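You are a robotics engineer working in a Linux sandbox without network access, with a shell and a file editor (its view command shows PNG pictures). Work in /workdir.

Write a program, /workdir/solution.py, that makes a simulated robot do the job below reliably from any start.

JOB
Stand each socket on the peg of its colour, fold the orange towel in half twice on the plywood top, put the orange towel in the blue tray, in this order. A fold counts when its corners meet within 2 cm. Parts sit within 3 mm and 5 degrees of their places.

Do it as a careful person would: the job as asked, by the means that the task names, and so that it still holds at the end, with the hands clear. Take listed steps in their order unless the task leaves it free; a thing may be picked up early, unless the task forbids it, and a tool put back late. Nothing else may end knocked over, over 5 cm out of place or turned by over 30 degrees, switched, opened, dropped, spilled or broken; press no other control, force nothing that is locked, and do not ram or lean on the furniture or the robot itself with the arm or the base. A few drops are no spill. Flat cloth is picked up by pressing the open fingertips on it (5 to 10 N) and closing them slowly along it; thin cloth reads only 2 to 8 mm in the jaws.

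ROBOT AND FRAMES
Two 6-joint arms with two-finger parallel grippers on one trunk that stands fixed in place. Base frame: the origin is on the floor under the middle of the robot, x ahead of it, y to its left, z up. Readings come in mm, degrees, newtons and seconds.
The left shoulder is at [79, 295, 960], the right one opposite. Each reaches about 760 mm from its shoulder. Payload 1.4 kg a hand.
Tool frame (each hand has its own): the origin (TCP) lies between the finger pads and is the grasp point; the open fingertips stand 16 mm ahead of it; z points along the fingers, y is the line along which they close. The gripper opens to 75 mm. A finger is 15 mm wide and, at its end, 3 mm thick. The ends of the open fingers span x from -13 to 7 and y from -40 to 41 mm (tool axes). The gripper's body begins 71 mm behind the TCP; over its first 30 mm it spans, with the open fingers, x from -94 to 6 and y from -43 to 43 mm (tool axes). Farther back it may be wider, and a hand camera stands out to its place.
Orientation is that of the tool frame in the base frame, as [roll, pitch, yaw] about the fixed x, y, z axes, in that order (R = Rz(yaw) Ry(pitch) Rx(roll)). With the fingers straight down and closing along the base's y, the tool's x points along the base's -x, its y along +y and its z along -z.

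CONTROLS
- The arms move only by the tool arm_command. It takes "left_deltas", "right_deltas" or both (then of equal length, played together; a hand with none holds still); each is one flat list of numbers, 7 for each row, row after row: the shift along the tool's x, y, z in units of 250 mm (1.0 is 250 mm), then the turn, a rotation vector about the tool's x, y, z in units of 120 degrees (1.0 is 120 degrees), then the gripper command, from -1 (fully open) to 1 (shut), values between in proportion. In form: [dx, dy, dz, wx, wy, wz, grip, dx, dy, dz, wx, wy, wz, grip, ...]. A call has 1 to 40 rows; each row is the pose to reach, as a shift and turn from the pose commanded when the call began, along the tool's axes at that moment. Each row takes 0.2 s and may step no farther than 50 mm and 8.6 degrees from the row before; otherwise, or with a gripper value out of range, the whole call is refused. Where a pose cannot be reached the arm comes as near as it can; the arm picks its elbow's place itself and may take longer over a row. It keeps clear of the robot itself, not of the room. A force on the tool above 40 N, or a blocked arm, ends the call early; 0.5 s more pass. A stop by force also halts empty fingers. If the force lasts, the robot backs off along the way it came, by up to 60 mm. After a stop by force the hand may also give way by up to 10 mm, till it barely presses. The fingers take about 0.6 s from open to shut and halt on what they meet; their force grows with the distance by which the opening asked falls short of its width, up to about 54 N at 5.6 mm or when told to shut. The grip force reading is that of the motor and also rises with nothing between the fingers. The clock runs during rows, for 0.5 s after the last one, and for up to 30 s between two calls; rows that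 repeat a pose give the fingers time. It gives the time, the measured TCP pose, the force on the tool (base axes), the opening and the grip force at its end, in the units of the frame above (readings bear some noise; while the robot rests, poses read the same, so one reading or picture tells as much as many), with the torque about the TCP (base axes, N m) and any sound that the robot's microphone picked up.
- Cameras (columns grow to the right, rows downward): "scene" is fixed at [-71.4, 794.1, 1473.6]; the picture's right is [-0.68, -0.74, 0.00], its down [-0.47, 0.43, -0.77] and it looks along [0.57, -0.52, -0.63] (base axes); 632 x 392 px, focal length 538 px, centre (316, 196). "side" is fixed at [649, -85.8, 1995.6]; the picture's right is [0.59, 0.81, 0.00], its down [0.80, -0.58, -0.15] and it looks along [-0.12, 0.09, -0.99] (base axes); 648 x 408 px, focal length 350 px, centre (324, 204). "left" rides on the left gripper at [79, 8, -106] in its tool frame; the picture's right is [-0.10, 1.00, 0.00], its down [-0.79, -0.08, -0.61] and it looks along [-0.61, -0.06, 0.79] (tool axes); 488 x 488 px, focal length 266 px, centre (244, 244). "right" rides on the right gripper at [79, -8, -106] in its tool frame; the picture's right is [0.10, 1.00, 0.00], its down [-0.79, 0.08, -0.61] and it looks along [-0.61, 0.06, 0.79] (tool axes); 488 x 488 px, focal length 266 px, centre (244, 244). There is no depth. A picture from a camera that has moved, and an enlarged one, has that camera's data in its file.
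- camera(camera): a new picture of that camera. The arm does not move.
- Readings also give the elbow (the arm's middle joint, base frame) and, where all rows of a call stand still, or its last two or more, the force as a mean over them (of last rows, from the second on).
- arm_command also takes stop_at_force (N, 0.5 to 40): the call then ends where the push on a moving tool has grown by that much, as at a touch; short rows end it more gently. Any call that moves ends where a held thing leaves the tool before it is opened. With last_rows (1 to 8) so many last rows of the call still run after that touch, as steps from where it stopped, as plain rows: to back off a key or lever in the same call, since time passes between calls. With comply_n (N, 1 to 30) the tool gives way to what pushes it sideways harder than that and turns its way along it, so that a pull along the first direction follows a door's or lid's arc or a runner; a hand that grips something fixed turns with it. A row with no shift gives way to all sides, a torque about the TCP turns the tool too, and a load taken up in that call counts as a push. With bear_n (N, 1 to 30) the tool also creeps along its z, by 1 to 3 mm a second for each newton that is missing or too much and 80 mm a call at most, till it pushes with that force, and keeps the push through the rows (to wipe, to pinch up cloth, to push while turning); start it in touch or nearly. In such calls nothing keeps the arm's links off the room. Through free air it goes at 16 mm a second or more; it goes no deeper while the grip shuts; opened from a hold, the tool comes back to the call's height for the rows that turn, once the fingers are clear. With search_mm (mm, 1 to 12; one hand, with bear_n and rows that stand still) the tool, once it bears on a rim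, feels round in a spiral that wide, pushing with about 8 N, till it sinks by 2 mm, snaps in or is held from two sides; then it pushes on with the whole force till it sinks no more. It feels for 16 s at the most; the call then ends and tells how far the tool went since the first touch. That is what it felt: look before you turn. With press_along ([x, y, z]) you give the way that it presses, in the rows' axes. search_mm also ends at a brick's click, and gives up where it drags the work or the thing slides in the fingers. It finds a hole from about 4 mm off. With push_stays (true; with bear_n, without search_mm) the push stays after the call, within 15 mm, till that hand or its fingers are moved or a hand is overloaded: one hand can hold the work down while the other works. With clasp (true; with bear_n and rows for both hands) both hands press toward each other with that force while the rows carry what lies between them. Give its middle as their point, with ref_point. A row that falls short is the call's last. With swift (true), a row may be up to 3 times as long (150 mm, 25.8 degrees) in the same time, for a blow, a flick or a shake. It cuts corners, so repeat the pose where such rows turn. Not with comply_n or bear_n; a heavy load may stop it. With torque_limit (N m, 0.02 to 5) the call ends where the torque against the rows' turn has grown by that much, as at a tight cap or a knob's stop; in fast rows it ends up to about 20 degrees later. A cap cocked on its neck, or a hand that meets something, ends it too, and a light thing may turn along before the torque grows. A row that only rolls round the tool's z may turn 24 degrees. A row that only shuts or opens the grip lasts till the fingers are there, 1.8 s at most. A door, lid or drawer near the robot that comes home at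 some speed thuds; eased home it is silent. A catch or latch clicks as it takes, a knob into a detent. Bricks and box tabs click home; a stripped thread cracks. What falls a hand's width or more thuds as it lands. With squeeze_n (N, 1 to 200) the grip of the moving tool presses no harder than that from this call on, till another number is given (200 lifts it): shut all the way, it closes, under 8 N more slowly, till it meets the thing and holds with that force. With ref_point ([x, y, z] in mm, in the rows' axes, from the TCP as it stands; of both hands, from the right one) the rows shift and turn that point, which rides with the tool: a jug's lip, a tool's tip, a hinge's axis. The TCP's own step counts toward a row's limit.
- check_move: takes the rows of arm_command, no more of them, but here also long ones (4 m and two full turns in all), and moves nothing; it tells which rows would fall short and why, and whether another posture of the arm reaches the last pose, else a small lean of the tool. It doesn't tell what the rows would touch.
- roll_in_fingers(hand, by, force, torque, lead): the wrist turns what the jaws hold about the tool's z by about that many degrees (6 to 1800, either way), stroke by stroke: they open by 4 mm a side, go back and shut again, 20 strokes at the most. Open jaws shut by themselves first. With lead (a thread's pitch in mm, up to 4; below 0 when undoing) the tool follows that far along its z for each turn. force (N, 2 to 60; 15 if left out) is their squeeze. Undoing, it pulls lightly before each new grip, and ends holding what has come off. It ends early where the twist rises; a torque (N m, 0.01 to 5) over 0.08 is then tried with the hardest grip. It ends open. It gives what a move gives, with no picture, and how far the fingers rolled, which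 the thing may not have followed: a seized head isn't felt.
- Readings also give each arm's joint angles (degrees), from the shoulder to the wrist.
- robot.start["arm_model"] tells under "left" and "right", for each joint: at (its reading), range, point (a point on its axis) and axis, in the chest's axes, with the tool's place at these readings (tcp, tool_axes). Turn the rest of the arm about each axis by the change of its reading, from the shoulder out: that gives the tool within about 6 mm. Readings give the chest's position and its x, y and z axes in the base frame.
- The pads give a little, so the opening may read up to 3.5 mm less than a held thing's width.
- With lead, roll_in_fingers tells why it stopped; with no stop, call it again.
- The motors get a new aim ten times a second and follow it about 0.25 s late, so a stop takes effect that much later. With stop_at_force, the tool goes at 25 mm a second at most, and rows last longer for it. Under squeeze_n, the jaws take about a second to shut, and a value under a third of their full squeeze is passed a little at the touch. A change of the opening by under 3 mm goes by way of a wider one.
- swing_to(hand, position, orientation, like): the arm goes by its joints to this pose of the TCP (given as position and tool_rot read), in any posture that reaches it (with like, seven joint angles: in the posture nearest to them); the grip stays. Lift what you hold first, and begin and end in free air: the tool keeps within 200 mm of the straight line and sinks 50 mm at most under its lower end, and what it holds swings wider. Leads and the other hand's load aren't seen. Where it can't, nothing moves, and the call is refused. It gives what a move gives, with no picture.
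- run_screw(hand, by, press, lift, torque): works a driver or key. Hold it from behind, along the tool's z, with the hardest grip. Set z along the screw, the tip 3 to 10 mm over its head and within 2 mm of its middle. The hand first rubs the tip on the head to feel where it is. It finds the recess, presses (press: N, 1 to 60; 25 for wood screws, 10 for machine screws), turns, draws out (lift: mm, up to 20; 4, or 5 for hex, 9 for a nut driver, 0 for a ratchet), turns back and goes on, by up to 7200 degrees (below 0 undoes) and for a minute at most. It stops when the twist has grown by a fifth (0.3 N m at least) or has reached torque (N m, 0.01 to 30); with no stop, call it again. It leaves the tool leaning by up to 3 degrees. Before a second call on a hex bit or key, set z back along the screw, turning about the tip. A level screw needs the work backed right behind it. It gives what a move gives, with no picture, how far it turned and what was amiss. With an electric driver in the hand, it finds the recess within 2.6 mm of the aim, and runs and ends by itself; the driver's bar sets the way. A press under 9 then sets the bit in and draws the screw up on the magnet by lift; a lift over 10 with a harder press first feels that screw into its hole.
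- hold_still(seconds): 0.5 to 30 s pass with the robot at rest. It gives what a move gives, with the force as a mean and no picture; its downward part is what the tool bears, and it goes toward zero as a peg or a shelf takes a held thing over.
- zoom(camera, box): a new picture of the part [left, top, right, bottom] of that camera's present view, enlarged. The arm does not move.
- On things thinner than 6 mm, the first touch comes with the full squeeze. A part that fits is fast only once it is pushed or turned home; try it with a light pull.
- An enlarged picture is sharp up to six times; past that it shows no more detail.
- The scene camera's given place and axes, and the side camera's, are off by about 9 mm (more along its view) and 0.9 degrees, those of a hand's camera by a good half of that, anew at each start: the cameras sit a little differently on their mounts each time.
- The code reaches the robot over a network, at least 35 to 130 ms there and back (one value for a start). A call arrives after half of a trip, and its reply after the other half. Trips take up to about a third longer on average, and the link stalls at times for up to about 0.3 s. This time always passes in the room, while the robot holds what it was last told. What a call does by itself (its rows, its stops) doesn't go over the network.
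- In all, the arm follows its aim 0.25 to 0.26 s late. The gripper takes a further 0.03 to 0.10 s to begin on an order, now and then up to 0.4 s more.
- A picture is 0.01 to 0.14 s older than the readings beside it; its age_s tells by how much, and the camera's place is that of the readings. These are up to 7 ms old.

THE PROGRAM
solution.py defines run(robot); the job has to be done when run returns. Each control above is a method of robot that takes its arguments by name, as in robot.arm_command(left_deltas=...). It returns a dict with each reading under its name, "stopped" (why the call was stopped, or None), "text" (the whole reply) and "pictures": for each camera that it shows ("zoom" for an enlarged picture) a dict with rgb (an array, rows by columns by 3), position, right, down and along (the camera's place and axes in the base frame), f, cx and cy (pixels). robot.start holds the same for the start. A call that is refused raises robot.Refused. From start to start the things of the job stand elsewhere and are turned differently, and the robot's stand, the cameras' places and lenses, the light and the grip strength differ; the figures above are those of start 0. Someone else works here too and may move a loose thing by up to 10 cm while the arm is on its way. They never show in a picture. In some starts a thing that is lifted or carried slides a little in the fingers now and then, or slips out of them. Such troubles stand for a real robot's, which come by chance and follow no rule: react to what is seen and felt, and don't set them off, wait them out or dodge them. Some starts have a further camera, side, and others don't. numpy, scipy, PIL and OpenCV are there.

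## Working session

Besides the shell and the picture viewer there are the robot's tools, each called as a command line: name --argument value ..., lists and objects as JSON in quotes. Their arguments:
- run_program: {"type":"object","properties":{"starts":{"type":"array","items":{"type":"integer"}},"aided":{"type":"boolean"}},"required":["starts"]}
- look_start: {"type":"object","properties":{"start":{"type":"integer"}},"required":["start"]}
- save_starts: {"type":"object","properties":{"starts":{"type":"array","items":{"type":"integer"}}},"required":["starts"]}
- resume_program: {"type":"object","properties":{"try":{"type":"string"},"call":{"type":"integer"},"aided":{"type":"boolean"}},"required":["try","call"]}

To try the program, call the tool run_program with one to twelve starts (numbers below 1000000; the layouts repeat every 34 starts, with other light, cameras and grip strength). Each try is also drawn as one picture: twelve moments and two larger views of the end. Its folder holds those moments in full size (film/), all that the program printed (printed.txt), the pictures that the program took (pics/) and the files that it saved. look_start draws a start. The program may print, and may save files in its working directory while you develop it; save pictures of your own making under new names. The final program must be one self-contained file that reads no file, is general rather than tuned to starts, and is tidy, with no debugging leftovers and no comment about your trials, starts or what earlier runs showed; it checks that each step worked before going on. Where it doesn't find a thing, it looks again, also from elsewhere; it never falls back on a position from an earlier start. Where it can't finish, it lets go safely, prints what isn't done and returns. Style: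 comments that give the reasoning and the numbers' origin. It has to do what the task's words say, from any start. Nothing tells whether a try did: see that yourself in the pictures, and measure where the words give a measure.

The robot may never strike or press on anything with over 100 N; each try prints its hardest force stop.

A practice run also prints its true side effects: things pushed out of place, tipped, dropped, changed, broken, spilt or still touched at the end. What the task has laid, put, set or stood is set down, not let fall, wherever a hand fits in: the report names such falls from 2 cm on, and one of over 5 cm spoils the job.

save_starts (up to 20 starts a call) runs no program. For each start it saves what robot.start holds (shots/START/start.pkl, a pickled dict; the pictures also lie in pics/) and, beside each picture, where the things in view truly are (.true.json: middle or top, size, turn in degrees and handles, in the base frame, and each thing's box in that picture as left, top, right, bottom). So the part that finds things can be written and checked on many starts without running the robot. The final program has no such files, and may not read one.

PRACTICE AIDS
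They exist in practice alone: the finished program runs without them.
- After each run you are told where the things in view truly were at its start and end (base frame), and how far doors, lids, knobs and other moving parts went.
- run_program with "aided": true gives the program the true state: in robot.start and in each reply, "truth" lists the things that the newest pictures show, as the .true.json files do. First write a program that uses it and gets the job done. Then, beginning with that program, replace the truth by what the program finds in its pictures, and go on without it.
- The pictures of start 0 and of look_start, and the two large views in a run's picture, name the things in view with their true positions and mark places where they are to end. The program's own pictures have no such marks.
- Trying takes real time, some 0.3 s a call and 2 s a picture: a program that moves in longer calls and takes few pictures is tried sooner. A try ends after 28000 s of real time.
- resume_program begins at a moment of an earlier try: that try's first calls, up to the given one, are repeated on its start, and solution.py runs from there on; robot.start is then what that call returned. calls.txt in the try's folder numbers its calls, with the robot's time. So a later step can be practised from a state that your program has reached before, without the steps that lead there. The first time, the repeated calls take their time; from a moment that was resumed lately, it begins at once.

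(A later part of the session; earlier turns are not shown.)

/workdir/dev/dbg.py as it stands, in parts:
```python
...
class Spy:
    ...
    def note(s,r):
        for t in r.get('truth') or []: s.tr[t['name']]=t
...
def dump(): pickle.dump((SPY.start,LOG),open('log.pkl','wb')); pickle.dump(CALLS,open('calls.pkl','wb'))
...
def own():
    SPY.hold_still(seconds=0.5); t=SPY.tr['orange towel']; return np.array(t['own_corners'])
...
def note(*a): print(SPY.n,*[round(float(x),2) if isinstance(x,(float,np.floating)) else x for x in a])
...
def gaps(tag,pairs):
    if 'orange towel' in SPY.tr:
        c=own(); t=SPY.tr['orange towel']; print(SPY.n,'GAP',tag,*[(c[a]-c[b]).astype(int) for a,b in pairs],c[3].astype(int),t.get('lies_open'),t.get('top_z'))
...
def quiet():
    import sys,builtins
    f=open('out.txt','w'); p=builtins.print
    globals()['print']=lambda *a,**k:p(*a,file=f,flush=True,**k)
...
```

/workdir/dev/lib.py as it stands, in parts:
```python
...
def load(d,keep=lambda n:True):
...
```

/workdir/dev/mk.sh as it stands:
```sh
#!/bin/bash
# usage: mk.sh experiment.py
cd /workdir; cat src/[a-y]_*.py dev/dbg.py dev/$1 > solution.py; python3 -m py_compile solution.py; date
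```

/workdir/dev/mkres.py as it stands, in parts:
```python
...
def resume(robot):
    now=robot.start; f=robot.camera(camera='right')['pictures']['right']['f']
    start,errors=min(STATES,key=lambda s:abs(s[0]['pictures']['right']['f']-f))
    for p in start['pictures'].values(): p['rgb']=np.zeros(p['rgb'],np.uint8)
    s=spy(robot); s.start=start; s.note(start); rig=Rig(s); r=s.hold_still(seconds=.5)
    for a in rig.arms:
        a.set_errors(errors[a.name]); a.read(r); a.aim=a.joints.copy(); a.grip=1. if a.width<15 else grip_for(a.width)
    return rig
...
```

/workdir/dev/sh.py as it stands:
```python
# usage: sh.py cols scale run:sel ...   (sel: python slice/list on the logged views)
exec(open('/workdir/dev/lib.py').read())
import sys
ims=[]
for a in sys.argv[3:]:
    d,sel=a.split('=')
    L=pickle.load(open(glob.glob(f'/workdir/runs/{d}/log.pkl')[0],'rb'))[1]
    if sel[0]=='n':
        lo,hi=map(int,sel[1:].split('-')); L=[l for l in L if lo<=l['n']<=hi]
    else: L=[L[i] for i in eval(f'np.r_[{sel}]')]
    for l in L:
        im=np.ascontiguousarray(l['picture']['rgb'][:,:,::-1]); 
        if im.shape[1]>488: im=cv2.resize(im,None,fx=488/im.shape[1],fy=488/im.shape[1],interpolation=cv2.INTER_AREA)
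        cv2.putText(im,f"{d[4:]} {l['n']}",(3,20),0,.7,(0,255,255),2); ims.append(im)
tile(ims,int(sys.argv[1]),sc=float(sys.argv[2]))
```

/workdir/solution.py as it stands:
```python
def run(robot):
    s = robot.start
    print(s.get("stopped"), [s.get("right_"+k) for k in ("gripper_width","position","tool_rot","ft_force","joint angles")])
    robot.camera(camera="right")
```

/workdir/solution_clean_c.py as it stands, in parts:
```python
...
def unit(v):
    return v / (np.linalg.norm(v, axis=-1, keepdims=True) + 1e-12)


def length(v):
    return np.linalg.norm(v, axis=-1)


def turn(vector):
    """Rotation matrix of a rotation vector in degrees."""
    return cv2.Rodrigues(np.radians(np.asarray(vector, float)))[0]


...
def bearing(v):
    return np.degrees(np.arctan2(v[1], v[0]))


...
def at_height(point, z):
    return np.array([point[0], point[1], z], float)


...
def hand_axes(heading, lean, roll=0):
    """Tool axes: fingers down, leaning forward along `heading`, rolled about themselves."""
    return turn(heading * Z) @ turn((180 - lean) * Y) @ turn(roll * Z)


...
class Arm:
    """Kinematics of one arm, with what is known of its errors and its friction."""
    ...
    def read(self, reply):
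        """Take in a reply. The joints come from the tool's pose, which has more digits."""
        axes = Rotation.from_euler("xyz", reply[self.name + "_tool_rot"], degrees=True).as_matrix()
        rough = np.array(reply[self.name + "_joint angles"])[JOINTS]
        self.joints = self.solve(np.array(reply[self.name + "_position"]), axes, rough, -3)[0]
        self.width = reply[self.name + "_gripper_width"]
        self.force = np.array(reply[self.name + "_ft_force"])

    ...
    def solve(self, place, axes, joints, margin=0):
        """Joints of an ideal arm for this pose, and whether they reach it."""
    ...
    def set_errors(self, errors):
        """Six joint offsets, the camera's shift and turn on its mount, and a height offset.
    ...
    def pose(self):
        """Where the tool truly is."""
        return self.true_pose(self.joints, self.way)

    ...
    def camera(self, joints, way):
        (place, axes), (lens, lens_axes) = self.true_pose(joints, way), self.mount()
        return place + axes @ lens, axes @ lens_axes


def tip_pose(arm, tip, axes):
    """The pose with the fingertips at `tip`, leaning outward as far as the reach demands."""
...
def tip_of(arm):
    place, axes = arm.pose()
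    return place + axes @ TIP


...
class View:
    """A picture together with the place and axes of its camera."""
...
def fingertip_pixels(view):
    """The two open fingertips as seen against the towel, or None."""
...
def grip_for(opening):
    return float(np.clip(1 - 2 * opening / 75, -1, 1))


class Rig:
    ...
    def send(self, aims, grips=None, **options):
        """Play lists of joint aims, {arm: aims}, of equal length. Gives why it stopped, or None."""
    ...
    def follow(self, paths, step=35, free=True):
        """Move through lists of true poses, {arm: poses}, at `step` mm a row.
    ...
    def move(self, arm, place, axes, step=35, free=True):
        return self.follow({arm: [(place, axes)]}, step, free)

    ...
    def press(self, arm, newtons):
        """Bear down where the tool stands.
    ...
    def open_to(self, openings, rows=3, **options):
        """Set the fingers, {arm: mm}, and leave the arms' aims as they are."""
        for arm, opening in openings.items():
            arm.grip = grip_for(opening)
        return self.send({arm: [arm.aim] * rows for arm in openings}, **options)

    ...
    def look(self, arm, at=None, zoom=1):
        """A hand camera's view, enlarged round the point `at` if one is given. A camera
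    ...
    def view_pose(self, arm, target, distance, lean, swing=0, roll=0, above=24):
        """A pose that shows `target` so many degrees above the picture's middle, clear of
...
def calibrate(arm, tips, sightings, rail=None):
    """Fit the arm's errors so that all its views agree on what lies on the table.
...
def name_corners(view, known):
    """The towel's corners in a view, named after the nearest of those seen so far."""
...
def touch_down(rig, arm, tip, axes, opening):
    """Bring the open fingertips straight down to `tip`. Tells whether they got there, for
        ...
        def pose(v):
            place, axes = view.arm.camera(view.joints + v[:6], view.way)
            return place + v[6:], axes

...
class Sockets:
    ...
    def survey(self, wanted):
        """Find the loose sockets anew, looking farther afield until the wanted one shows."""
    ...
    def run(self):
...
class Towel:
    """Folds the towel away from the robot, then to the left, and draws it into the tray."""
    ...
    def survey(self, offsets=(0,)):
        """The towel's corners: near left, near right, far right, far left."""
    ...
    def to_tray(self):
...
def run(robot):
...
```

```bash
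cd /workdir; cat dev/mkres.py; cut -c1-200 dev/_res.py | head -30
```

```text
# embeds the calibration of earlier tries, for resumed experiments: mkres.py body.py run...
import sys,pickle,base64,numpy as np
S=[]
for d in sys.argv[2:]:
    start,L=pickle.load(open(f'/workdir/runs/{d}/log.pkl','rb'))
    for p in start['pictures'].values(): p['rgb']=p['rgb'].shape
    S.append((start,{l['arm']:l['errors'] for l in L if l['arm']})); del L
open('/workdir/dev/_res.py','w').write(f'''
import base64
STATES=pickle.loads(base64.b64decode({base64.b64encode(pickle.dumps(S))!r}))
def resume(robot):
    now=robot.start; f=robot.camera(camera='right')['pictures']['right']['f']
    start,errors=min(STATES,key=lambda s:abs(s[0]['pictures']['right']['f']-f))
    for p in start['pictures'].values(): p['rgb']=np.zeros(p['rgb'],np.uint8)
    s=spy(robot); s.start=start; s.note(start); rig=Rig(s); r=s.hold_still(seconds=.5)
    for a in rig.arms:
        a.set_errors(errors[a.name]); a.read(r); a.aim=a.joints.copy(); a.grip=1. if a.width<15 else grip_for(a.width)
    return rig
'''+open('/workdir/dev/'+sys.argv[1]).read())

import base64
STATES=pickle.loads(base64.b64decode(b'gASVsE4AAAAAAABdlCh9lCiMB3N0b3BwZWSUTowEdGV4dJRYqQIAAHQ6IDAuMApsZWZ0X3Bvc2l0aW9uOiBbMjQ3LjksIDQ4Mi42LCA5NTguMV0KbGVmdF90b29sX3JvdDogWzE3OS40LCAtMC44LCAtMTc5LjhdC
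def resume(robot):
    now=robot.start; f=robot.camera(camera='right')['pictures']['right']['f']
    start,errors=min(STATES,key=lambda s:abs(s[0]['pictures']['right']['f']-f))
    for p in start['pictures'].values(): p['rgb']=np.zeros(p['rgb'],np.uint8)
    s=spy(robot); s.start=start; s.note(start); rig=Rig(s); r=s.hold_still(seconds=.5)
    for a in rig.arms:
        a.set_errors(errors[a.name]); a.read(r); a.aim=a.joints.copy(); a.grip=1. if a.width<15 else grip_for(a.width)
    return rig
def run(robot):
    global VAR
    VAR=dict(bias=7,slide=32,tilt3=64)
    rig=resume(robot); arm=rig.right
    try:
        torque = -7 * np.degrees(arm.forward(arm.joints)[2][2]) / 1000
        arm.way = np.clip(torque / STIFFNESS / arm.friction, -1, 1)
        arm.aim = arm.joints + torque / STIFFNESS + arm.friction * arm.way
        t=Towel(rig,None); t.whole=np.array([366,312,366,312]); c=own(); tw('start')
        hand={arm:(tip_of(arm),hand_axes(0,0))}
        for way in [(0,20),(15,35)],[(60,85)],[(110,100)]:
            t.glide(hand,Y,way,12); rig.look(arm); snap(hand[arm][0]+40*Y); note('w',arm.width); tw('up')
    finally: dump()
```

save_starts --starts '[245,293,298]'

```text
shots/245: start.pkl, pics/000_scene.true.json, pics/000_right.true.json, pics/000_left.true.json, pics/000_side.true.json
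shots/293: start.pkl, pics/000_scene.true.json, pics/000_right.true.json, pics/000_left.true.json, pics/000_side.true.json
shots/298: start.pkl, pics/000_scene.true.json, pics/000_right.true.json, pics/000_left.true.json, pics/000_side.true.json
```

```bash
cd /workdir; cat > dev/fakelog.py <<'E'
# rebuilds the right arm's calibration of a clean try from its pictures: fakelog.py run...
import json,glob,pickle,sys,numpy as np,importlib.util
from PIL import Image
np.set_printoptions(precision=1,suppress=True,linewidth=200)
spec=importlib.util.spec_from_file_location('s','/workdir/solution_clean_c.py'); S=importlib.util.module_from_spec(spec); spec.loader.exec_module(S)
def pic(f):
    j=json.load(open(f)); j['rgb']=np.array(Image.open(f[:-4]+'png').convert('RGB')); return j
for r in sys.argv[1:]:
    start=pickle.load(open(f'/workdir/shots/{r[9:]}/start.pkl','rb')); arm=S.Arm(start,'right')
    fs=[f for f in sorted(glob.glob(f'/workdir/runs/{r}/pics/*.json')) if '/000_' not in f]
    i=[k for k,f in enumerate(fs) if 'right' in f][0]; V=[]
    for f in fs[i-1:i+7]:
        j=pic(f); A=np.array([j[k] for k in('right','down','along')]).T; R=S.Rotation.from_matrix(A@arm.lens_axes.T).as_matrix()
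        q=arm.solve(np.array(j['position'])-R@arm.lens,R,np.array([0,35,85,40,90,0.]),-10)[0]
        arm.way=np.sign(q-arm.joints); arm.joints=q; V.append(S.View(j,arm))
    known=[]; sight=[(v,S.name_corners(v,known)) for v in V[1:]]
    m=S.calibrate(arm,(V[0],S.fingertip_pixels(V[0])),[s for s in sight if s[1]])[1]; print(r,arm.errors,m)
    pickle.dump((start,[dict(arm='left',errors=np.zeros(13)),dict(arm='right',errors=arm.errors)]),open(f'/workdir/runs/{r}/log.pkl','wb'))
E
python dev/fakelog.py 042_start293 042_start298 029_start245; grep -n "room\|tray" runs/025_start229/out.txt; python - <<'E'
L=[l.split() for l in open('/workdir/runs/029_start245/calls.txt')]
print(' '.join(l[0]+l[3][0] for l in L[-42:]))
E
```

```text
042_start293 [ 0.   0.   0.1  5.7  0.7 -2.  -0.6 -0.7  3.   0.  -0.  -0.2 -2.2] 0.807701813563787
042_start298 [-0.  -0.   0.  -0.5 -0.7  1.7 -3.  -0.1  9.9 -0.1  0.  -0.1 -0.4] 0.4620198406087104
029_start245 [-0.  -0.   0.  -1.4  1.4  3.5  3.9  2.6  2.9 -0.1 -0.  -0.  -0.1] 0.6782626873376095
64:248 tray [ 492.9 -317.   735. ] [257.2 266.8   0. ] -5.44
67:250 room 49.3
73:262 room 59.73
79:280 tray [ 493.9 -316.6  735. ] [258.7 267.7   0. ] -5.36
225c 226a 227c 228a 229c 230a 231c 232a 233a 234a 235a 236a 237a 238a 239a 240a 241a 242a 243c 244a 245a 246a 247a 248a 249a 250a 251a 252a 253a 254a 255a 256a 257a 258c 259a 260c 261a 262c 263a 264c 265a 266a
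```

```bash
cd /workdir; cat > dev/z1.py <<'E'
P4=((0,3),(1,3),(2,3))
def run(robot):
    rig=resume(robot); arm=rig.right; quiet()
    try:
        c=own(); t=Towel(rig,at_height(SPY.tr['orange towel']['centre'],TABLE)); t.whole=np.array([368,316,368,316])
        for d in ([40,-40,-40],[-30,30,20],[30,-30,-50],[-30,30,20]):
            p,A=rig.view_pose(arm,t.middle+d,300,15,d[1]/2,d[0]/2); rig.move(arm,p,A)
        corners=t.survey(); gaps('start',P4)
        edge,ahead=(corners[1]+corners[2])/2,unit(corners[2]-corners[1]); inward=np.cross(Z,ahead)
        axes,opening=turn(64*ahead)@hand_axes(bearing(ahead),0),50
        tip=at_height(edge-12*inward,TABLE)+(opening/2+2)*axes[:,1]; arm.grip=grip_for(opening)
        rig.move(arm,*tip_pose(arm,tip+70*Z,axes)); touch_down(rig,arm,tip,axes,opening); rig.press(arm,2)
        place,axes=arm.pose(); note('0',tip_of(arm)-tip,arm.force); rig.look(arm,edge+10*inward,2.5)
        for r in (12,24,36):
            rig.follow({arm:[(place-Z+x*inward,axes) for x in (r-12,r)]},5,False); note(r,tip_of(arm)-tip,arm.force); rig.look(arm,edge+10*inward,2.5)
        openings=np.linspace(opening,0,9)[[*range(1,9),8,8]]
        rig.send({arm:[arm.aim]*len(openings)},grips=[grip_for(mm) for mm in openings]); rig.open_to({arm:0},2)
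        note('W',arm.width); rig.look(arm,edge+10*inward,2.5)
    finally: dump()
E
python dev/mkres.py z1.py 042_start293 042_start298 029_start245 025_start229; bash dev/mk.sh _res.py
```

```text
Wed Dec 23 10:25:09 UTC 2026
```

resume_program --try "042_start293" --call 234 --aided true

```text
start 293: the program ran to its end; ended at 387 s after 25 calls; force stops 0; side effects: shop towel is still touched; picture: runs/046_start293/film.png
truly, at the start (base frame, mm): orange banded socket middle [457.0, 336.0, 754.0], turned -82.0 degrees; purple banded socket middle [360.0, 496.0, 754.0], turned 116.0 degrees; yellow banded socket middle [373.0, 261.0, 754.0], turned -10.0 degrees; green banded socket middle [429.0, 522.0, 754.0], turned 172.0 degrees; blue banded socket middle [376.0, 372.0, 754.0], turned 98.0 degrees; red banded socket middle [371.0, 314.0, 754.0], turned 92.0 degrees; white banded socket middle [534.0, 548.0, 754.0], turned 127.0 degrees; orange towel middle [530.0, 15.0, 736.0], its own corners [[350.0, 179.0, 736.0], [395.0, -188.0, 736.0], [710.0, -150.0, 736.0], [664.0, 217.0, 736.0]], 99% lying open; plywood top top [580.0, 30.0, 735.0], turned -90.0 degrees; blue tray top [579.0, -394.0, 739.0], turned -95.0 degrees; socket set leaflet middle [724.0, 439.0, 868.0], turned -92.0 degrees
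truly, at the end (base frame, mm): orange banded socket middle [554.0, 479.0, 766.0], turned -66.0 degrees; purple banded socket middle [554.0, 445.0, 766.0], turned 98.0 degrees; yellow banded socket middle [555.0, 409.0, 766.0], turned 10.0 degrees; green banded socket middle [554.0, 372.0, 766.0], turned 150.0 degrees; blue banded socket middle [554.0, 335.0, 766.0], turned 89.0 degrees; red banded socket middle [554.0, 295.0, 766.0], turned 92.0 degrees; white banded socket middle [555.0, 252.0, 766.0], turned 94.0 degrees; orange towel middle [426.0, 111.0, 743.0], its own corners [[498.0, 200.0, 737.0], [500.0, 201.0, 739.0], [502.0, 195.0, 741.0], [504.0, 196.0, 736.0]], 23% lying open; plywood top top [580.0, 30.0, 735.0], turned -90.0 degrees; blue tray top [579.0, -394.0, 739.0], turned -95.0 degrees
```

resume_program --try "042_start298" --call 223 --aided true

```text
start 298: the program ran to its end; ended at 379 s after 25 calls; force stops 0; side effects: none; picture: runs/047_start298/film.png
truly, at the start (base frame, mm): orange banded socket middle [466.0, 400.0, 754.0], turned 17.0 degrees; purple banded socket middle [465.0, 340.0, 754.0], turned -66.0 degrees; yellow banded socket middle [484.0, 136.0, 754.0], turned 27.0 degrees; green banded socket middle [464.0, 262.0, 754.0], turned -100.0 degrees; blue banded socket middle [395.0, 346.0, 754.0], turned -134.0 degrees; red banded socket middle [369.0, 239.0, 754.0], turned -68.0 degrees; white banded socket middle [419.0, 163.0, 754.0], turned 169.0 degrees; orange towel middle [530.0, -85.0, 736.0], its own corners [[350.0, 79.0, 736.0], [395.0, -288.0, 736.0], [710.0, -250.0, 736.0], [664.0, 117.0, 736.0]], 99% lying open; plywood top top [580.0, -70.0, 735.0], turned -90.0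 degrees; blue tray top [597.0, -482.0, 739.0], turned -100.0 degrees
truly, at the end (base frame, mm): orange banded socket middle [554.0, 379.0, 766.0], turned 11.0 degrees; purple banded socket middle [553.0, 344.0, 766.0], turned -66.0 degrees; yellow banded socket middle [554.0, 309.0, 766.0], turned 49.0 degrees; green banded socket middle [555.0, 272.0, 766.0], turned -97.0 degrees; blue banded socket middle [554.0, 234.0, 766.0], turned -151.0 degrees; red banded socket middle [554.0, 194.0, 766.0], turned -66.0 degrees; white banded socket middle [554.0, 152.0, 766.0], turned 170.0 degrees; orange towel middle [427.0, 2.0, 739.0], its own corners [[504.0, 92.0, 738.0], [505.0, 91.0, 739.0], [508.0, 83.0, 741.0], [503.0, 92.0, 736.0]], 27% lying open; plywood top top [580.0, -70.0, 735.0], turned -90.0 degrees; blue tray top [597.0, -482.0, 739.0], turned -100.0 degrees; blue tray middle [597.0, -482.0, 750.0], turned -100.0 degrees; socket set leaflet middle [693.0, 339.0, 868.0], turned -91.0 degrees
```

```bash
cd /workdir; cat runs/04[56]*/out.txt; python dev/sh.py 5 .7 "045*=1:6" "046*=1:6"; grep -n "def tile" -A6 dev/lib.py
```

```text
8 towel [190. 162. 190. 154.]
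9 GAP start [-6  4  1] [-4  4  3] [-2 -1  5] [504 196 736] 0.25 760.0
13   at [ 0.1  0.1 -0.6]
14 0 [-1.3 -0.2 -2.4] [-2.8 -1.3  3.5]
16 12 [ 1.  10.3 -2. ] [-3.  -4.2  4.4]
18 24 [ 0.4 26.3 -1.4] [-1.8 -1.8  2.4]
20 36 [ 0.8 37.5 -2.3] [-1.2  0.1  2.6]
23 W 4.0
9:def tile(ims,cols,fn='/workdir/view/a.png',sc=1):
10-    ims=[cv2.resize(i,None,fx=sc,fy=sc,interpolation=cv2.INTER_AREA if sc<1 else cv2.INTER_CUBIC) for i in ims]
11-    H=max(i.shape[0] for i in ims); W=max(i.shape[1] for i in ims)
12-    ims=[np.pad(i,((0,H-i.shape[0]),(0,W-i.shape[1]),(0,0))) for i in ims]
13-    while len(ims)%cols: ims.append(ims[0]*0)
14-    cv2.imwrite(fn,np.vstack([np.hstack(ims[i:i+cols]) for i in range(0,len(ims),cols)]))
15-def bgr(v): return np.ascontiguousarray(v.rgb[:,:,::-1].astype(np.uint8))Traceback (most recent call last):
  File "/workdir/dev/sh.py", line 7, in <module>
    L=pickle.load(open(glob.glob(f'/workdir/runs/{d}/log.pkl')[0],'rb'))[1]
                       ~~~~~~~~~~~~~~~~~~~~~~~~~~~~~~~~~~~~~~~^^^
IndexError: list index out of range
```

```bash
cd /workdir; cat runs/047*/out.txt; python dev/sh.py 5 .7 "046*=1:6" "047*=1:6"
```

```text
8 towel [190. 164. 184. 152.]
9 GAP start [1 0 2] [ 2 -1  3] [ 5 -9  5] [503  92 736] 0.27 756.0
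13   at [-2.1  0.3 -0.8]
14 0 [-4.1 -1.  -4.7] [2.4 0.  3.6]
16 12 [-8.9 10.  -5. ] [1.3 0.1 0. ]
18 24 [-12.7  24.4  -5.8] [ 1.7 -0.7  0. ]
20 36 [-12.3  34.1  -6.6] [ 3.2 -1.6 -1.3]
23 W 0.0
```

View /workdir/view/a.png

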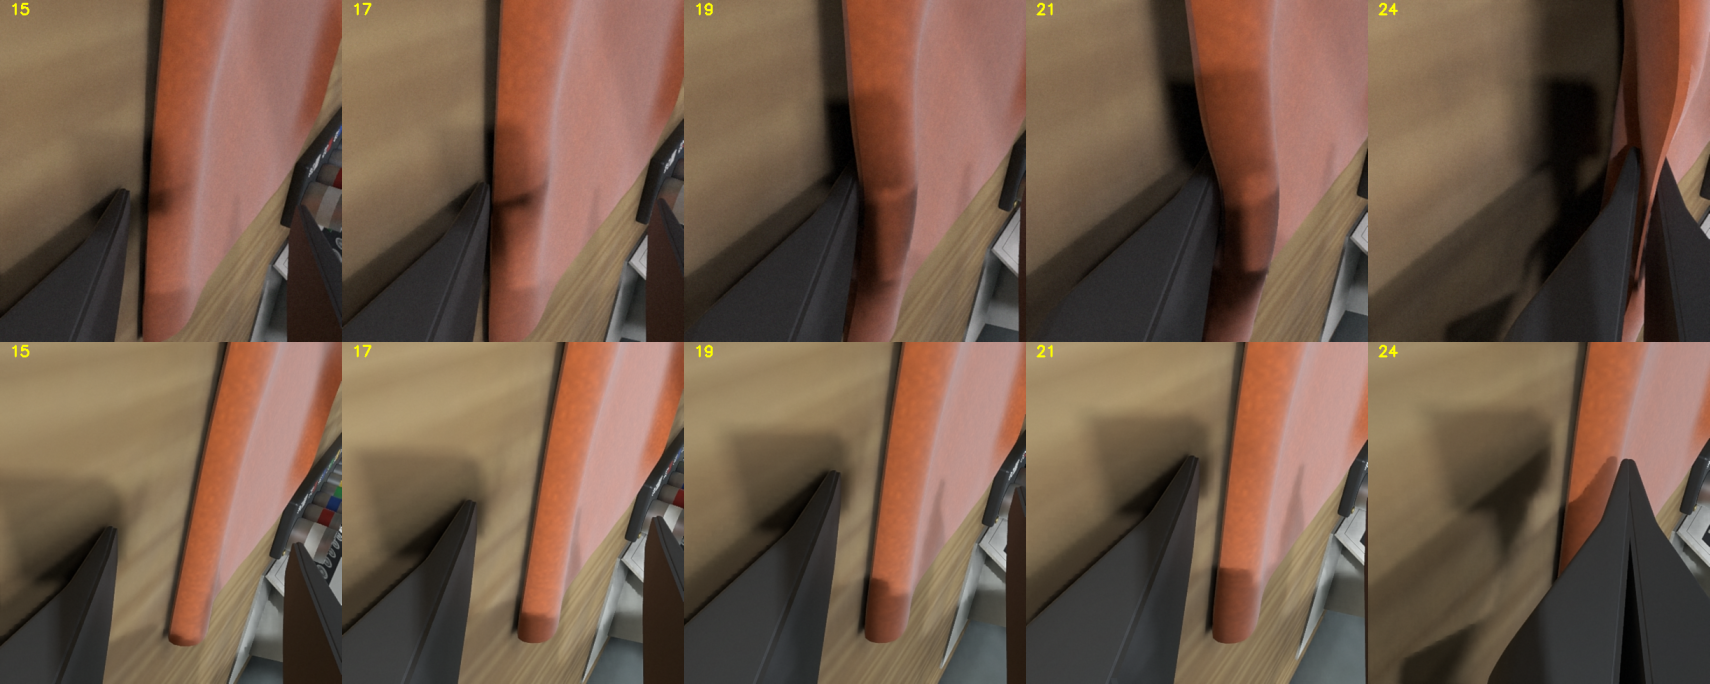

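```bash
cd /workdir; python - <<'E'
import pickle,numpy as np,importlib.util
np.set_printoptions(precision=1,suppress=True,linewidth=200)
spec=importlib.util.spec_from_file_location('s','/workdir/solution_clean_c.py'); S=importlib.util.module_from_spec(spec); spec.loader.exec_module(S)
for r in ('042_start293','042_start298','029_start245','025_start229'):
    st=pickle.load(open(f'runs/{r}/log.pkl','rb'))[0]; print(r,[st['pictures'][k]['f'] for k in st['pictures']],st['pictures']['scene']['position'])
st,L=pickle.load(open('runs/042_start293/log.pkl','rb')); arm=S.Arm(st,'right'); arm.set_errors(L[1]['errors'])
def low(p,rot,j):
    arm.read({'right_tool_rot':rot,'right_position':p,'right_joint angles':j,'right_gripper_width':0,'right_ft_force':0}); P,A=arm.pose(); return P+A@[4,-27,16]
print('orig 1',low([418.1, 39.8, 782.6], [113.2, 3.3, 178.6],[25.2, 55.9, 0.0, 103.4, -27.0, 35.7, 50.0]))
print('orig 2',low([428.7, 53.5, 780.4], [113.0, 3.5, -178.7],[26.0, 59.1, 0.0, 95.7, -21.1, 34.3, 47.8]))
for n,k,kw,r in pickle.load(open('runs/046_start293/calls.pkl','rb')):
    if n>12 and k=='arm_command': print(n,low(r['right_position'],r['right_tool_rot'],r['right_joint angles']),r['right_ft_force'],r['right_gripper_width'])
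E
```

```text
042_start293 [385.3, 266.1, 266.1, 518.1] [ 221.1  755.8 1712.2]
042_start298 [353.9, 266.1, 266.1, 560.5] [ 666.4  610.  1751.3]
029_start245 [350.6, 266.1, 266.1, 511.1] [ 595.   591.5 1763.7]
025_start229 [538.5, 266.1, 266.1, 497.0] [ -30.6  930.5 1444.1]
orig 1 [419.1  55.8 733.5]
orig 2 [429.6  69.3 731.6]
13 [416.1  19.9 734.5] [-0.9, -1.4, 1.6] 50.2
14 [415.8  18.7 732.5] [-2.8, -1.3, 3.5] 49.8
16 [417.3  30.1 732.9] [-3.0, -4.2, 4.4] 50.2
18 [416.9  46.1 733.5] [-1.8, -1.8, 2.4] 50.2
20 [417.2  57.3 732.6] [-1.2, 0.1, 2.6] 50.2
22 [417.9  57.5 730.9] [-1.0, -1.5, 1.2] 4.0
23 [417.9  57.6 730.9] [-1.1, -0.3, 0.6] 4.0
```

```bash
cd /workdir; python - <<'E'
p='dev/mkres.py'; s=open(p).read()
s=s.replace("f=robot.camera(camera='right')['pictures']['right']['f']","f=np.array(robot.camera(camera='scene')['pictures']['scene']['position'])").replace("abs(s[0]['pictures']['right']['f']-f)","length(s[0]['pictures']['scene']['position']-f)")
open(p,'w').write(s)
E
cat > dev/z2.py <<'E'
P4=((0,3),(1,3),(2,3))
def scoop(rig, arm, edge, inward, tilt):
    depth=VAR['depth'].pop(0)
    along = np.cross(inward, Z)
    axes, opening = turn(tilt * along) @ hand_axes(bearing(along), 0), 50
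    tip = at_height(edge - 12 * inward, TABLE) + (opening / 2 + 2) * axes[:, 1]
    arm.grip = grip_for(opening)
    rig.move(arm, *tip_pose(arm, tip + 70 * Z, axes))
    if not touch_down(rig, arm, tip, axes, opening):
        return 0
    rig.press(arm, 2)
    place, axes = arm.pose(); f0=arm.force
    rig.follow({arm: [(place - depth*Z + reach * inward, axes) for reach in (0, 36)]}, 5, False)
    p1,f1=arm.pose()[0],arm.force; rig.look(arm,edge+10*inward,2)
    openings = np.linspace(opening, 0, 9)[[*range(1, 9), 8, 8]]
    rig.send({arm: [arm.aim] * len(openings)}, grips=[grip_for(mm) for mm in openings])
    rig.open_to({arm: 0}, 2); w=arm.width; rig.look(arm,edge+10*inward,2)
    note('SC',depth,f0,p1-place,f1,'drop',(arm.pose()[0]-p1)[2],'W',w)
    if w<2.5 and VAR['back']:
        p,A=arm.pose(); rig.move(arm,p-VAR['back']*inward,A,6); rig.look(arm,edge+10*inward,2); gaps('back',P4); return 0
    return w
def run(robot):
    rig=resume(robot); arm=rig.right; quiet(); print(VAR)
    try:
        c=own(); t=Towel(rig,at_height(SPY.tr['orange towel']['centre'],TABLE)); t.whole=np.array([368,316,368,316])
        t.to_tray()
    finally: dump()
E
cat > dev/zz.sh <<'E'
#!/bin/bash
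# zz.sh body.py "VAR dict"
cd /workdir; python dev/mkres.py $1 042_start293 042_start298 029_start245 025_start229; echo "VAR=dict($2)" >> dev/_res.py; bash dev/mk.sh _res.py >/dev/null
E
bash dev/zz.sh z2.py "depth=[-1,2.5,2.5,2.5],back=30"
```

```text
(no output)
```

resume_program --try "042_start293" --call 234 --aided true

```text
start 293: the program ran to its end; ended at 424 s after 42 calls; force stops 0; side effects: none; picture: runs/048_start293/film.png
truly, at the start (base frame, mm): orange banded socket middle [457.0, 336.0, 754.0], turned -82.0 degrees; purple banded socket middle [360.0, 496.0, 754.0], turned 116.0 degrees; yellow banded socket middle [373.0, 261.0, 754.0], turned -10.0 degrees; green banded socket middle [429.0, 522.0, 754.0], turned 172.0 degrees; blue banded socket middle [376.0, 372.0, 754.0], turned 98.0 degrees; red banded socket middle [371.0, 314.0, 754.0], turned 92.0 degrees; white banded socket middle [534.0, 548.0, 754.0], turned 127.0 degrees; orange towel middle [530.0, 15.0, 736.0], its own corners [[350.0, 179.0, 736.0], [395.0, -188.0, 736.0], [710.0, -150.0, 736.0], [664.0, 217.0, 736.0]], 99% lying open; plywood top top [580.0, 30.0, 735.0], turned -90.0 degrees; blue tray top [579.0, -394.0, 739.0], turned -95.0 degrees; socket set leaflet middle [724.0, 439.0, 868.0], turned -92.0 degrees
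truly, at the end (base frame, mm): orange banded socket middle [554.0, 479.0, 766.0], turned -66.0 degrees; purple banded socket middle [554.0, 445.0, 766.0], turned 98.0 degrees; yellow banded socket middle [555.0, 409.0, 766.0], turned 10.0 degrees; green banded socket middle [554.0, 372.0, 766.0], turned 150.0 degrees; blue banded socket middle [554.0, 335.0, 766.0], turned 89.0 degrees; red banded socket middle [554.0, 295.0, 766.0], turned 92.0 degrees; white banded socket middle [555.0, 252.0, 766.0], turned 94.0 degrees; orange towel middle [567.0, -394.0, 744.0], its own corners [[638.0, -302.0, 741.0], [641.0, -302.0, 742.0], [642.0, -305.0, 746.0], [642.0, -306.0, 740.0]], 25% lying open; plywood top top [580.0, 30.0, 735.0], turned -90.0 degrees; blue tray top [579.0, -394.0, 739.0], turned -95.0 degrees; blue tray middle [579.0, -394.0, 750.0], turned -95.0 degrees; lid middle [605.0, -790.0, 814.0], turned -85.0 degrees
```

resume_program --try "042_start298" --call 223 --aided true

```text
start 298: the program ran to its end; ended at 435 s after 55 calls; force stops 0; side effects: none; picture: runs/049_start298/film.png
truly, at the start (base frame, mm): orange banded socket middle [466.0, 400.0, 754.0], turned 17.0 degrees; purple banded socket middle [465.0, 340.0, 754.0], turned -66.0 degrees; yellow banded socket middle [484.0, 136.0, 754.0], turned 27.0 degrees; green banded socket middle [464.0, 262.0, 754.0], turned -100.0 degrees; blue banded socket middle [395.0, 346.0, 754.0], turned -134.0 degrees; red banded socket middle [369.0, 239.0, 754.0], turned -68.0 degrees; white banded socket middle [419.0, 163.0, 754.0], turned 169.0 degrees; orange towel middle [530.0, -85.0, 736.0], its own corners [[350.0, 79.0, 736.0], [395.0, -288.0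, 736.0], [710.0, -250.0, 736.0], [664.0, 117.0, 736.0]], 99% lying open; plywood top top [580.0, -70.0, 735.0], turned -90.0 degrees; blue tray top [597.0, -482.0, 739.0], turned -100.0 degrees
truly, at the end (base frame, mm): orange banded socket middle [554.0, 379.0, 766.0], turned 11.0 degrees; purple banded socket middle [553.0, 344.0, 766.0], turned -66.0 degrees; yellow banded socket middle [554.0, 309.0, 766.0], turned 49.0 degrees; green banded socket middle [555.0, 272.0, 766.0], turned -97.0 degrees; blue banded socket middle [554.0, 234.0, 766.0], turned -151.0 degrees; red banded socket middle [554.0, 194.0, 766.0], turned -66.0 degrees; white banded socket middle [554.0, 152.0, 766.0], turned 170.0 degrees; orange towel middle [588.0, -491.0, 743.0], its own corners [[690.0, -421.0, 743.0], [688.0, -442.0, 742.0], [687.0, -447.0, 745.0], [690.0, -422.0, 740.0]], 27% lying open; plywood top top [580.0, -70.0, 735.0], turned -90.0 degrees; blue tray top [597.0, -482.0, 739.0], turned -100.0 degrees; blue tray middle [597.0, -482.0, 750.0], turned -100.0 degrees; lid middle [605.0, -890.0, 814.0], turned -85.0 degrees; socket set leaflet middle [693.0, 339.0, 868.0], turned -91.0 degrees
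```

```bash
cd /workdir; grep -hE "SC|GAP|  w " runs/04[89]*/out.txt; python dev/sh.py 6 .55 "048*=n15-50" "049*=n15-50"
```

```text
15 GAP end [-6  4  1] [-4  4  3] [-2 -1  5] [504 196 736] 0.25 760.0
25 SC -1 [-1.3  0.   4.6] [ 1.6 33.5  1. ] [-1.7 -2.1  2.3] drop -2.6 W 3.0
26 GAP pinched [-6  4  1] [-5  4  3] [-3 -1  5] [503 211 736] 0.24 765.0
29 GAP rim [-5  4  0] [-2  5  1] [0 1 6] [ 653 -228  736] 0.2 831.0
30   w 2.0
39 GAP end [-4  4  1] [-1  4  2] [0 1 6] [ 642 -306  740] 0.25 768.0
11 GAP end [1 0 2] [ 2 -1  3] [ 5 -9  5] [503  92 736] 0.27 756.0
21 SC -1 [ 1.1 -0.8  3.5] [-2.9 37.4  0.7] [-1.  -1.8  2.2] drop -3.29 W 2.3
24 GAP back [0 0 2] [  3 -20   2] [  5 -27   5] [504 102 736] 0.27 759.0
38 SC 2.5 [-0.9  0.7  3.5] [ 0.6 36.7  0.6] [-1.5 -1.3  1.8] drop -2.7 W 3.4
39 GAP pinched [ 0 -1  2] [  3 -20   2] [  6 -28   5] [504 103 736] 0.26 772.0
42 GAP rim [1 2 2] [ 2 -9 27] [  4 -14  33] [ 693 -331  736] 0.2 848.0
43   w 3.2
52 GAP end [0 1 3] [ -2 -20   2] [ -3 -25   5] [ 690 -422  740] 0.27 761.0
```

```bash
cd /workdir && ls && ls src dev && wc -l src/* && cat src/g_cloth.py
```

```text
__pycache__
dev
pics
runs
shots
solution.py
solution_clean_a.py
solution_clean_b.py
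solution_clean_c.py
src
src_014
src_015
src_017
src_021
src_024
start0
view
dev:
_res.py
ba.pkl
ba.py
ba2.py
ba3.py
bands.pkl
base.py
c1.py
c2.py
c3.py
c4.py
c5.py
c6.py
c7.py
c8.py
c9.py
cal.pkl
dbg.py
e1.py
e10.py
e11.py
e12.py
e13.py
e14.py
e15.py
e16.py
e17.py
e18.py
e2.py
e3.py
e4.py
e5.py
e6.py
e7.py
e8.py
e9.py
ed.py
f1.py
fakelog.py
final.sh
g.pkl
k1.py
k2.py
k3.py
k4.py
k5.py
k6.py
lf.py
lib.py
mc.py
mk.sh
mkres.py
mock.py
mockall.sh
mont.py
offs.pkl
p2.py
q1.py
q2.py
q3.py
q4.py
r1.py
s1.py
s2.py
s3.py
s4.py
s5.py
sh.py
su.py
summ.py
t1.py
t2.py
t3.py
t4.py
t5.py
t6.py
t7.py
t8.py
tile.py
u1.py
u2.py
u3.py
u4.py
u5.py
unused.py
v1.py
v2.py
vis.py
w1.py
w2.py
w3.py
wrist.py
x1.py
x2.py
x3.py
x4.py
y1.py
y2.py
y3.py
z1.py
z2.py
zz.sh

src:
a_head.py
b_arm.py
c_view.py
d_towelview.py
e_rig.py
f_survey.py
g_cloth.py
h_sockets.py
i_towel.py
y_main.py
   76 src/a_head.py
  126 src/b_arm.py
  364 src/c_view.py
  126 src/d_towelview.py
  236 src/e_rig.py
  101 src/f_survey.py
   55 src/g_cloth.py
  397 src/h_sockets.py
  296 src/i_towel.py
   35 src/y_main.py
 1812 total
# ---------------------------------------------------------------- handling cloth

def touch_down(rig, arm, tip, axes, opening):
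    """Bring the open fingertips straight down to `tip`. Tells whether they got there, for
    an arm stops short without a word where it would come too near the other one."""
    place, axes = tip_pose(arm, tip, axes)
    arm.grip = grip_for(opening)
    rig.move(arm, place + 24 * Z, axes, 25)
    rig.settle(arm, place + 22 * Z, axes, 2.5)
    rig.move(arm, place - Z, axes, 6, False)
    note('  at', arm.pose()[0] - place)  #D
    return length(arm.pose()[0] - place) < 12


def pinch(rig, arm, tip, axes, opening, newtons, drift=(0, 0, 0)):
    """Press the open fingertips down round `tip` and shut them slowly, raising a pleat, while
    the hand moves by `drift`. Gives the thickness of what they hold."""
    if not touch_down(rig, arm, at_height(tip, TABLE), axes, opening):
        return 0
    sideways = np.linalg.solve(arm.forward(arm.joints)[2], np.r_[drift, 0, 0, 0]) / opening
    for _ in range(4):                  # a pleat that gives way ends the call and the push with it
        rig.press(arm, newtons)
        note('  touch', tip_of(arm) - at_height(tip, TABLE), arm.pose()[1][2, 1] * 57, arm.force)  #D
        openings = [*np.arange(arm.width - 3.2, 0, -3.2), 0, 0]
        aims = [arm.aim + sideways * (arm.width - mm) for mm in openings]
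        if not rig.send({arm: aims}, grips=[grip_for(mm) for mm in openings]):
            break
    note('  pinch', arm.name, arm.width, tip_of(arm) - at_height(tip, TABLE))  #D
    return arm.width


def scoop(rig, arm, edge, inward, tilt):
    """Slide one finger under a folded edge, which bulges, and shut the other onto it.

    That takes all layers flat, where a pleat would shift them. Gives their thickness.
    """
    along = np.cross(inward, Z)
    axes, opening = turn(tilt * along) @ hand_axes(bearing(along), 0), 50
    tip = at_height(edge - 12 * inward, TABLE) + (opening / 2 + 2) * axes[:, 1]
    arm.grip = grip_for(opening)
    rig.move(arm, *tip_pose(arm, tip + 70 * Z, axes))
    if not touch_down(rig, arm, tip, axes, opening):
        return 0
    rig.press(arm, 2)                   # to feel the table; a finger that went on pressing would jam
    place, axes = arm.pose()
    note('scoop0', tilt, np.degrees(np.arcsin(axes[2, :2])), tip_of(arm) - tip, arm.force)  #D
    rig.follow({arm: [(place - Z + reach * inward, axes) for reach in (0, 36)]}, 5, False)
    note('scoop1', tip_of(arm) - tip, arm.force)  #D
    openings = np.linspace(opening, 0, 9)[[*range(1, 9), 8, 8]]
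    rig.send({arm: [arm.aim] * len(openings)}, grips=[grip_for(mm) for mm in openings])
    rig.open_to({arm: 0}, 2)
    note('  pinch', arm.name, arm.width, tip_of(arm) - tip)  #D
    return arm.width
```

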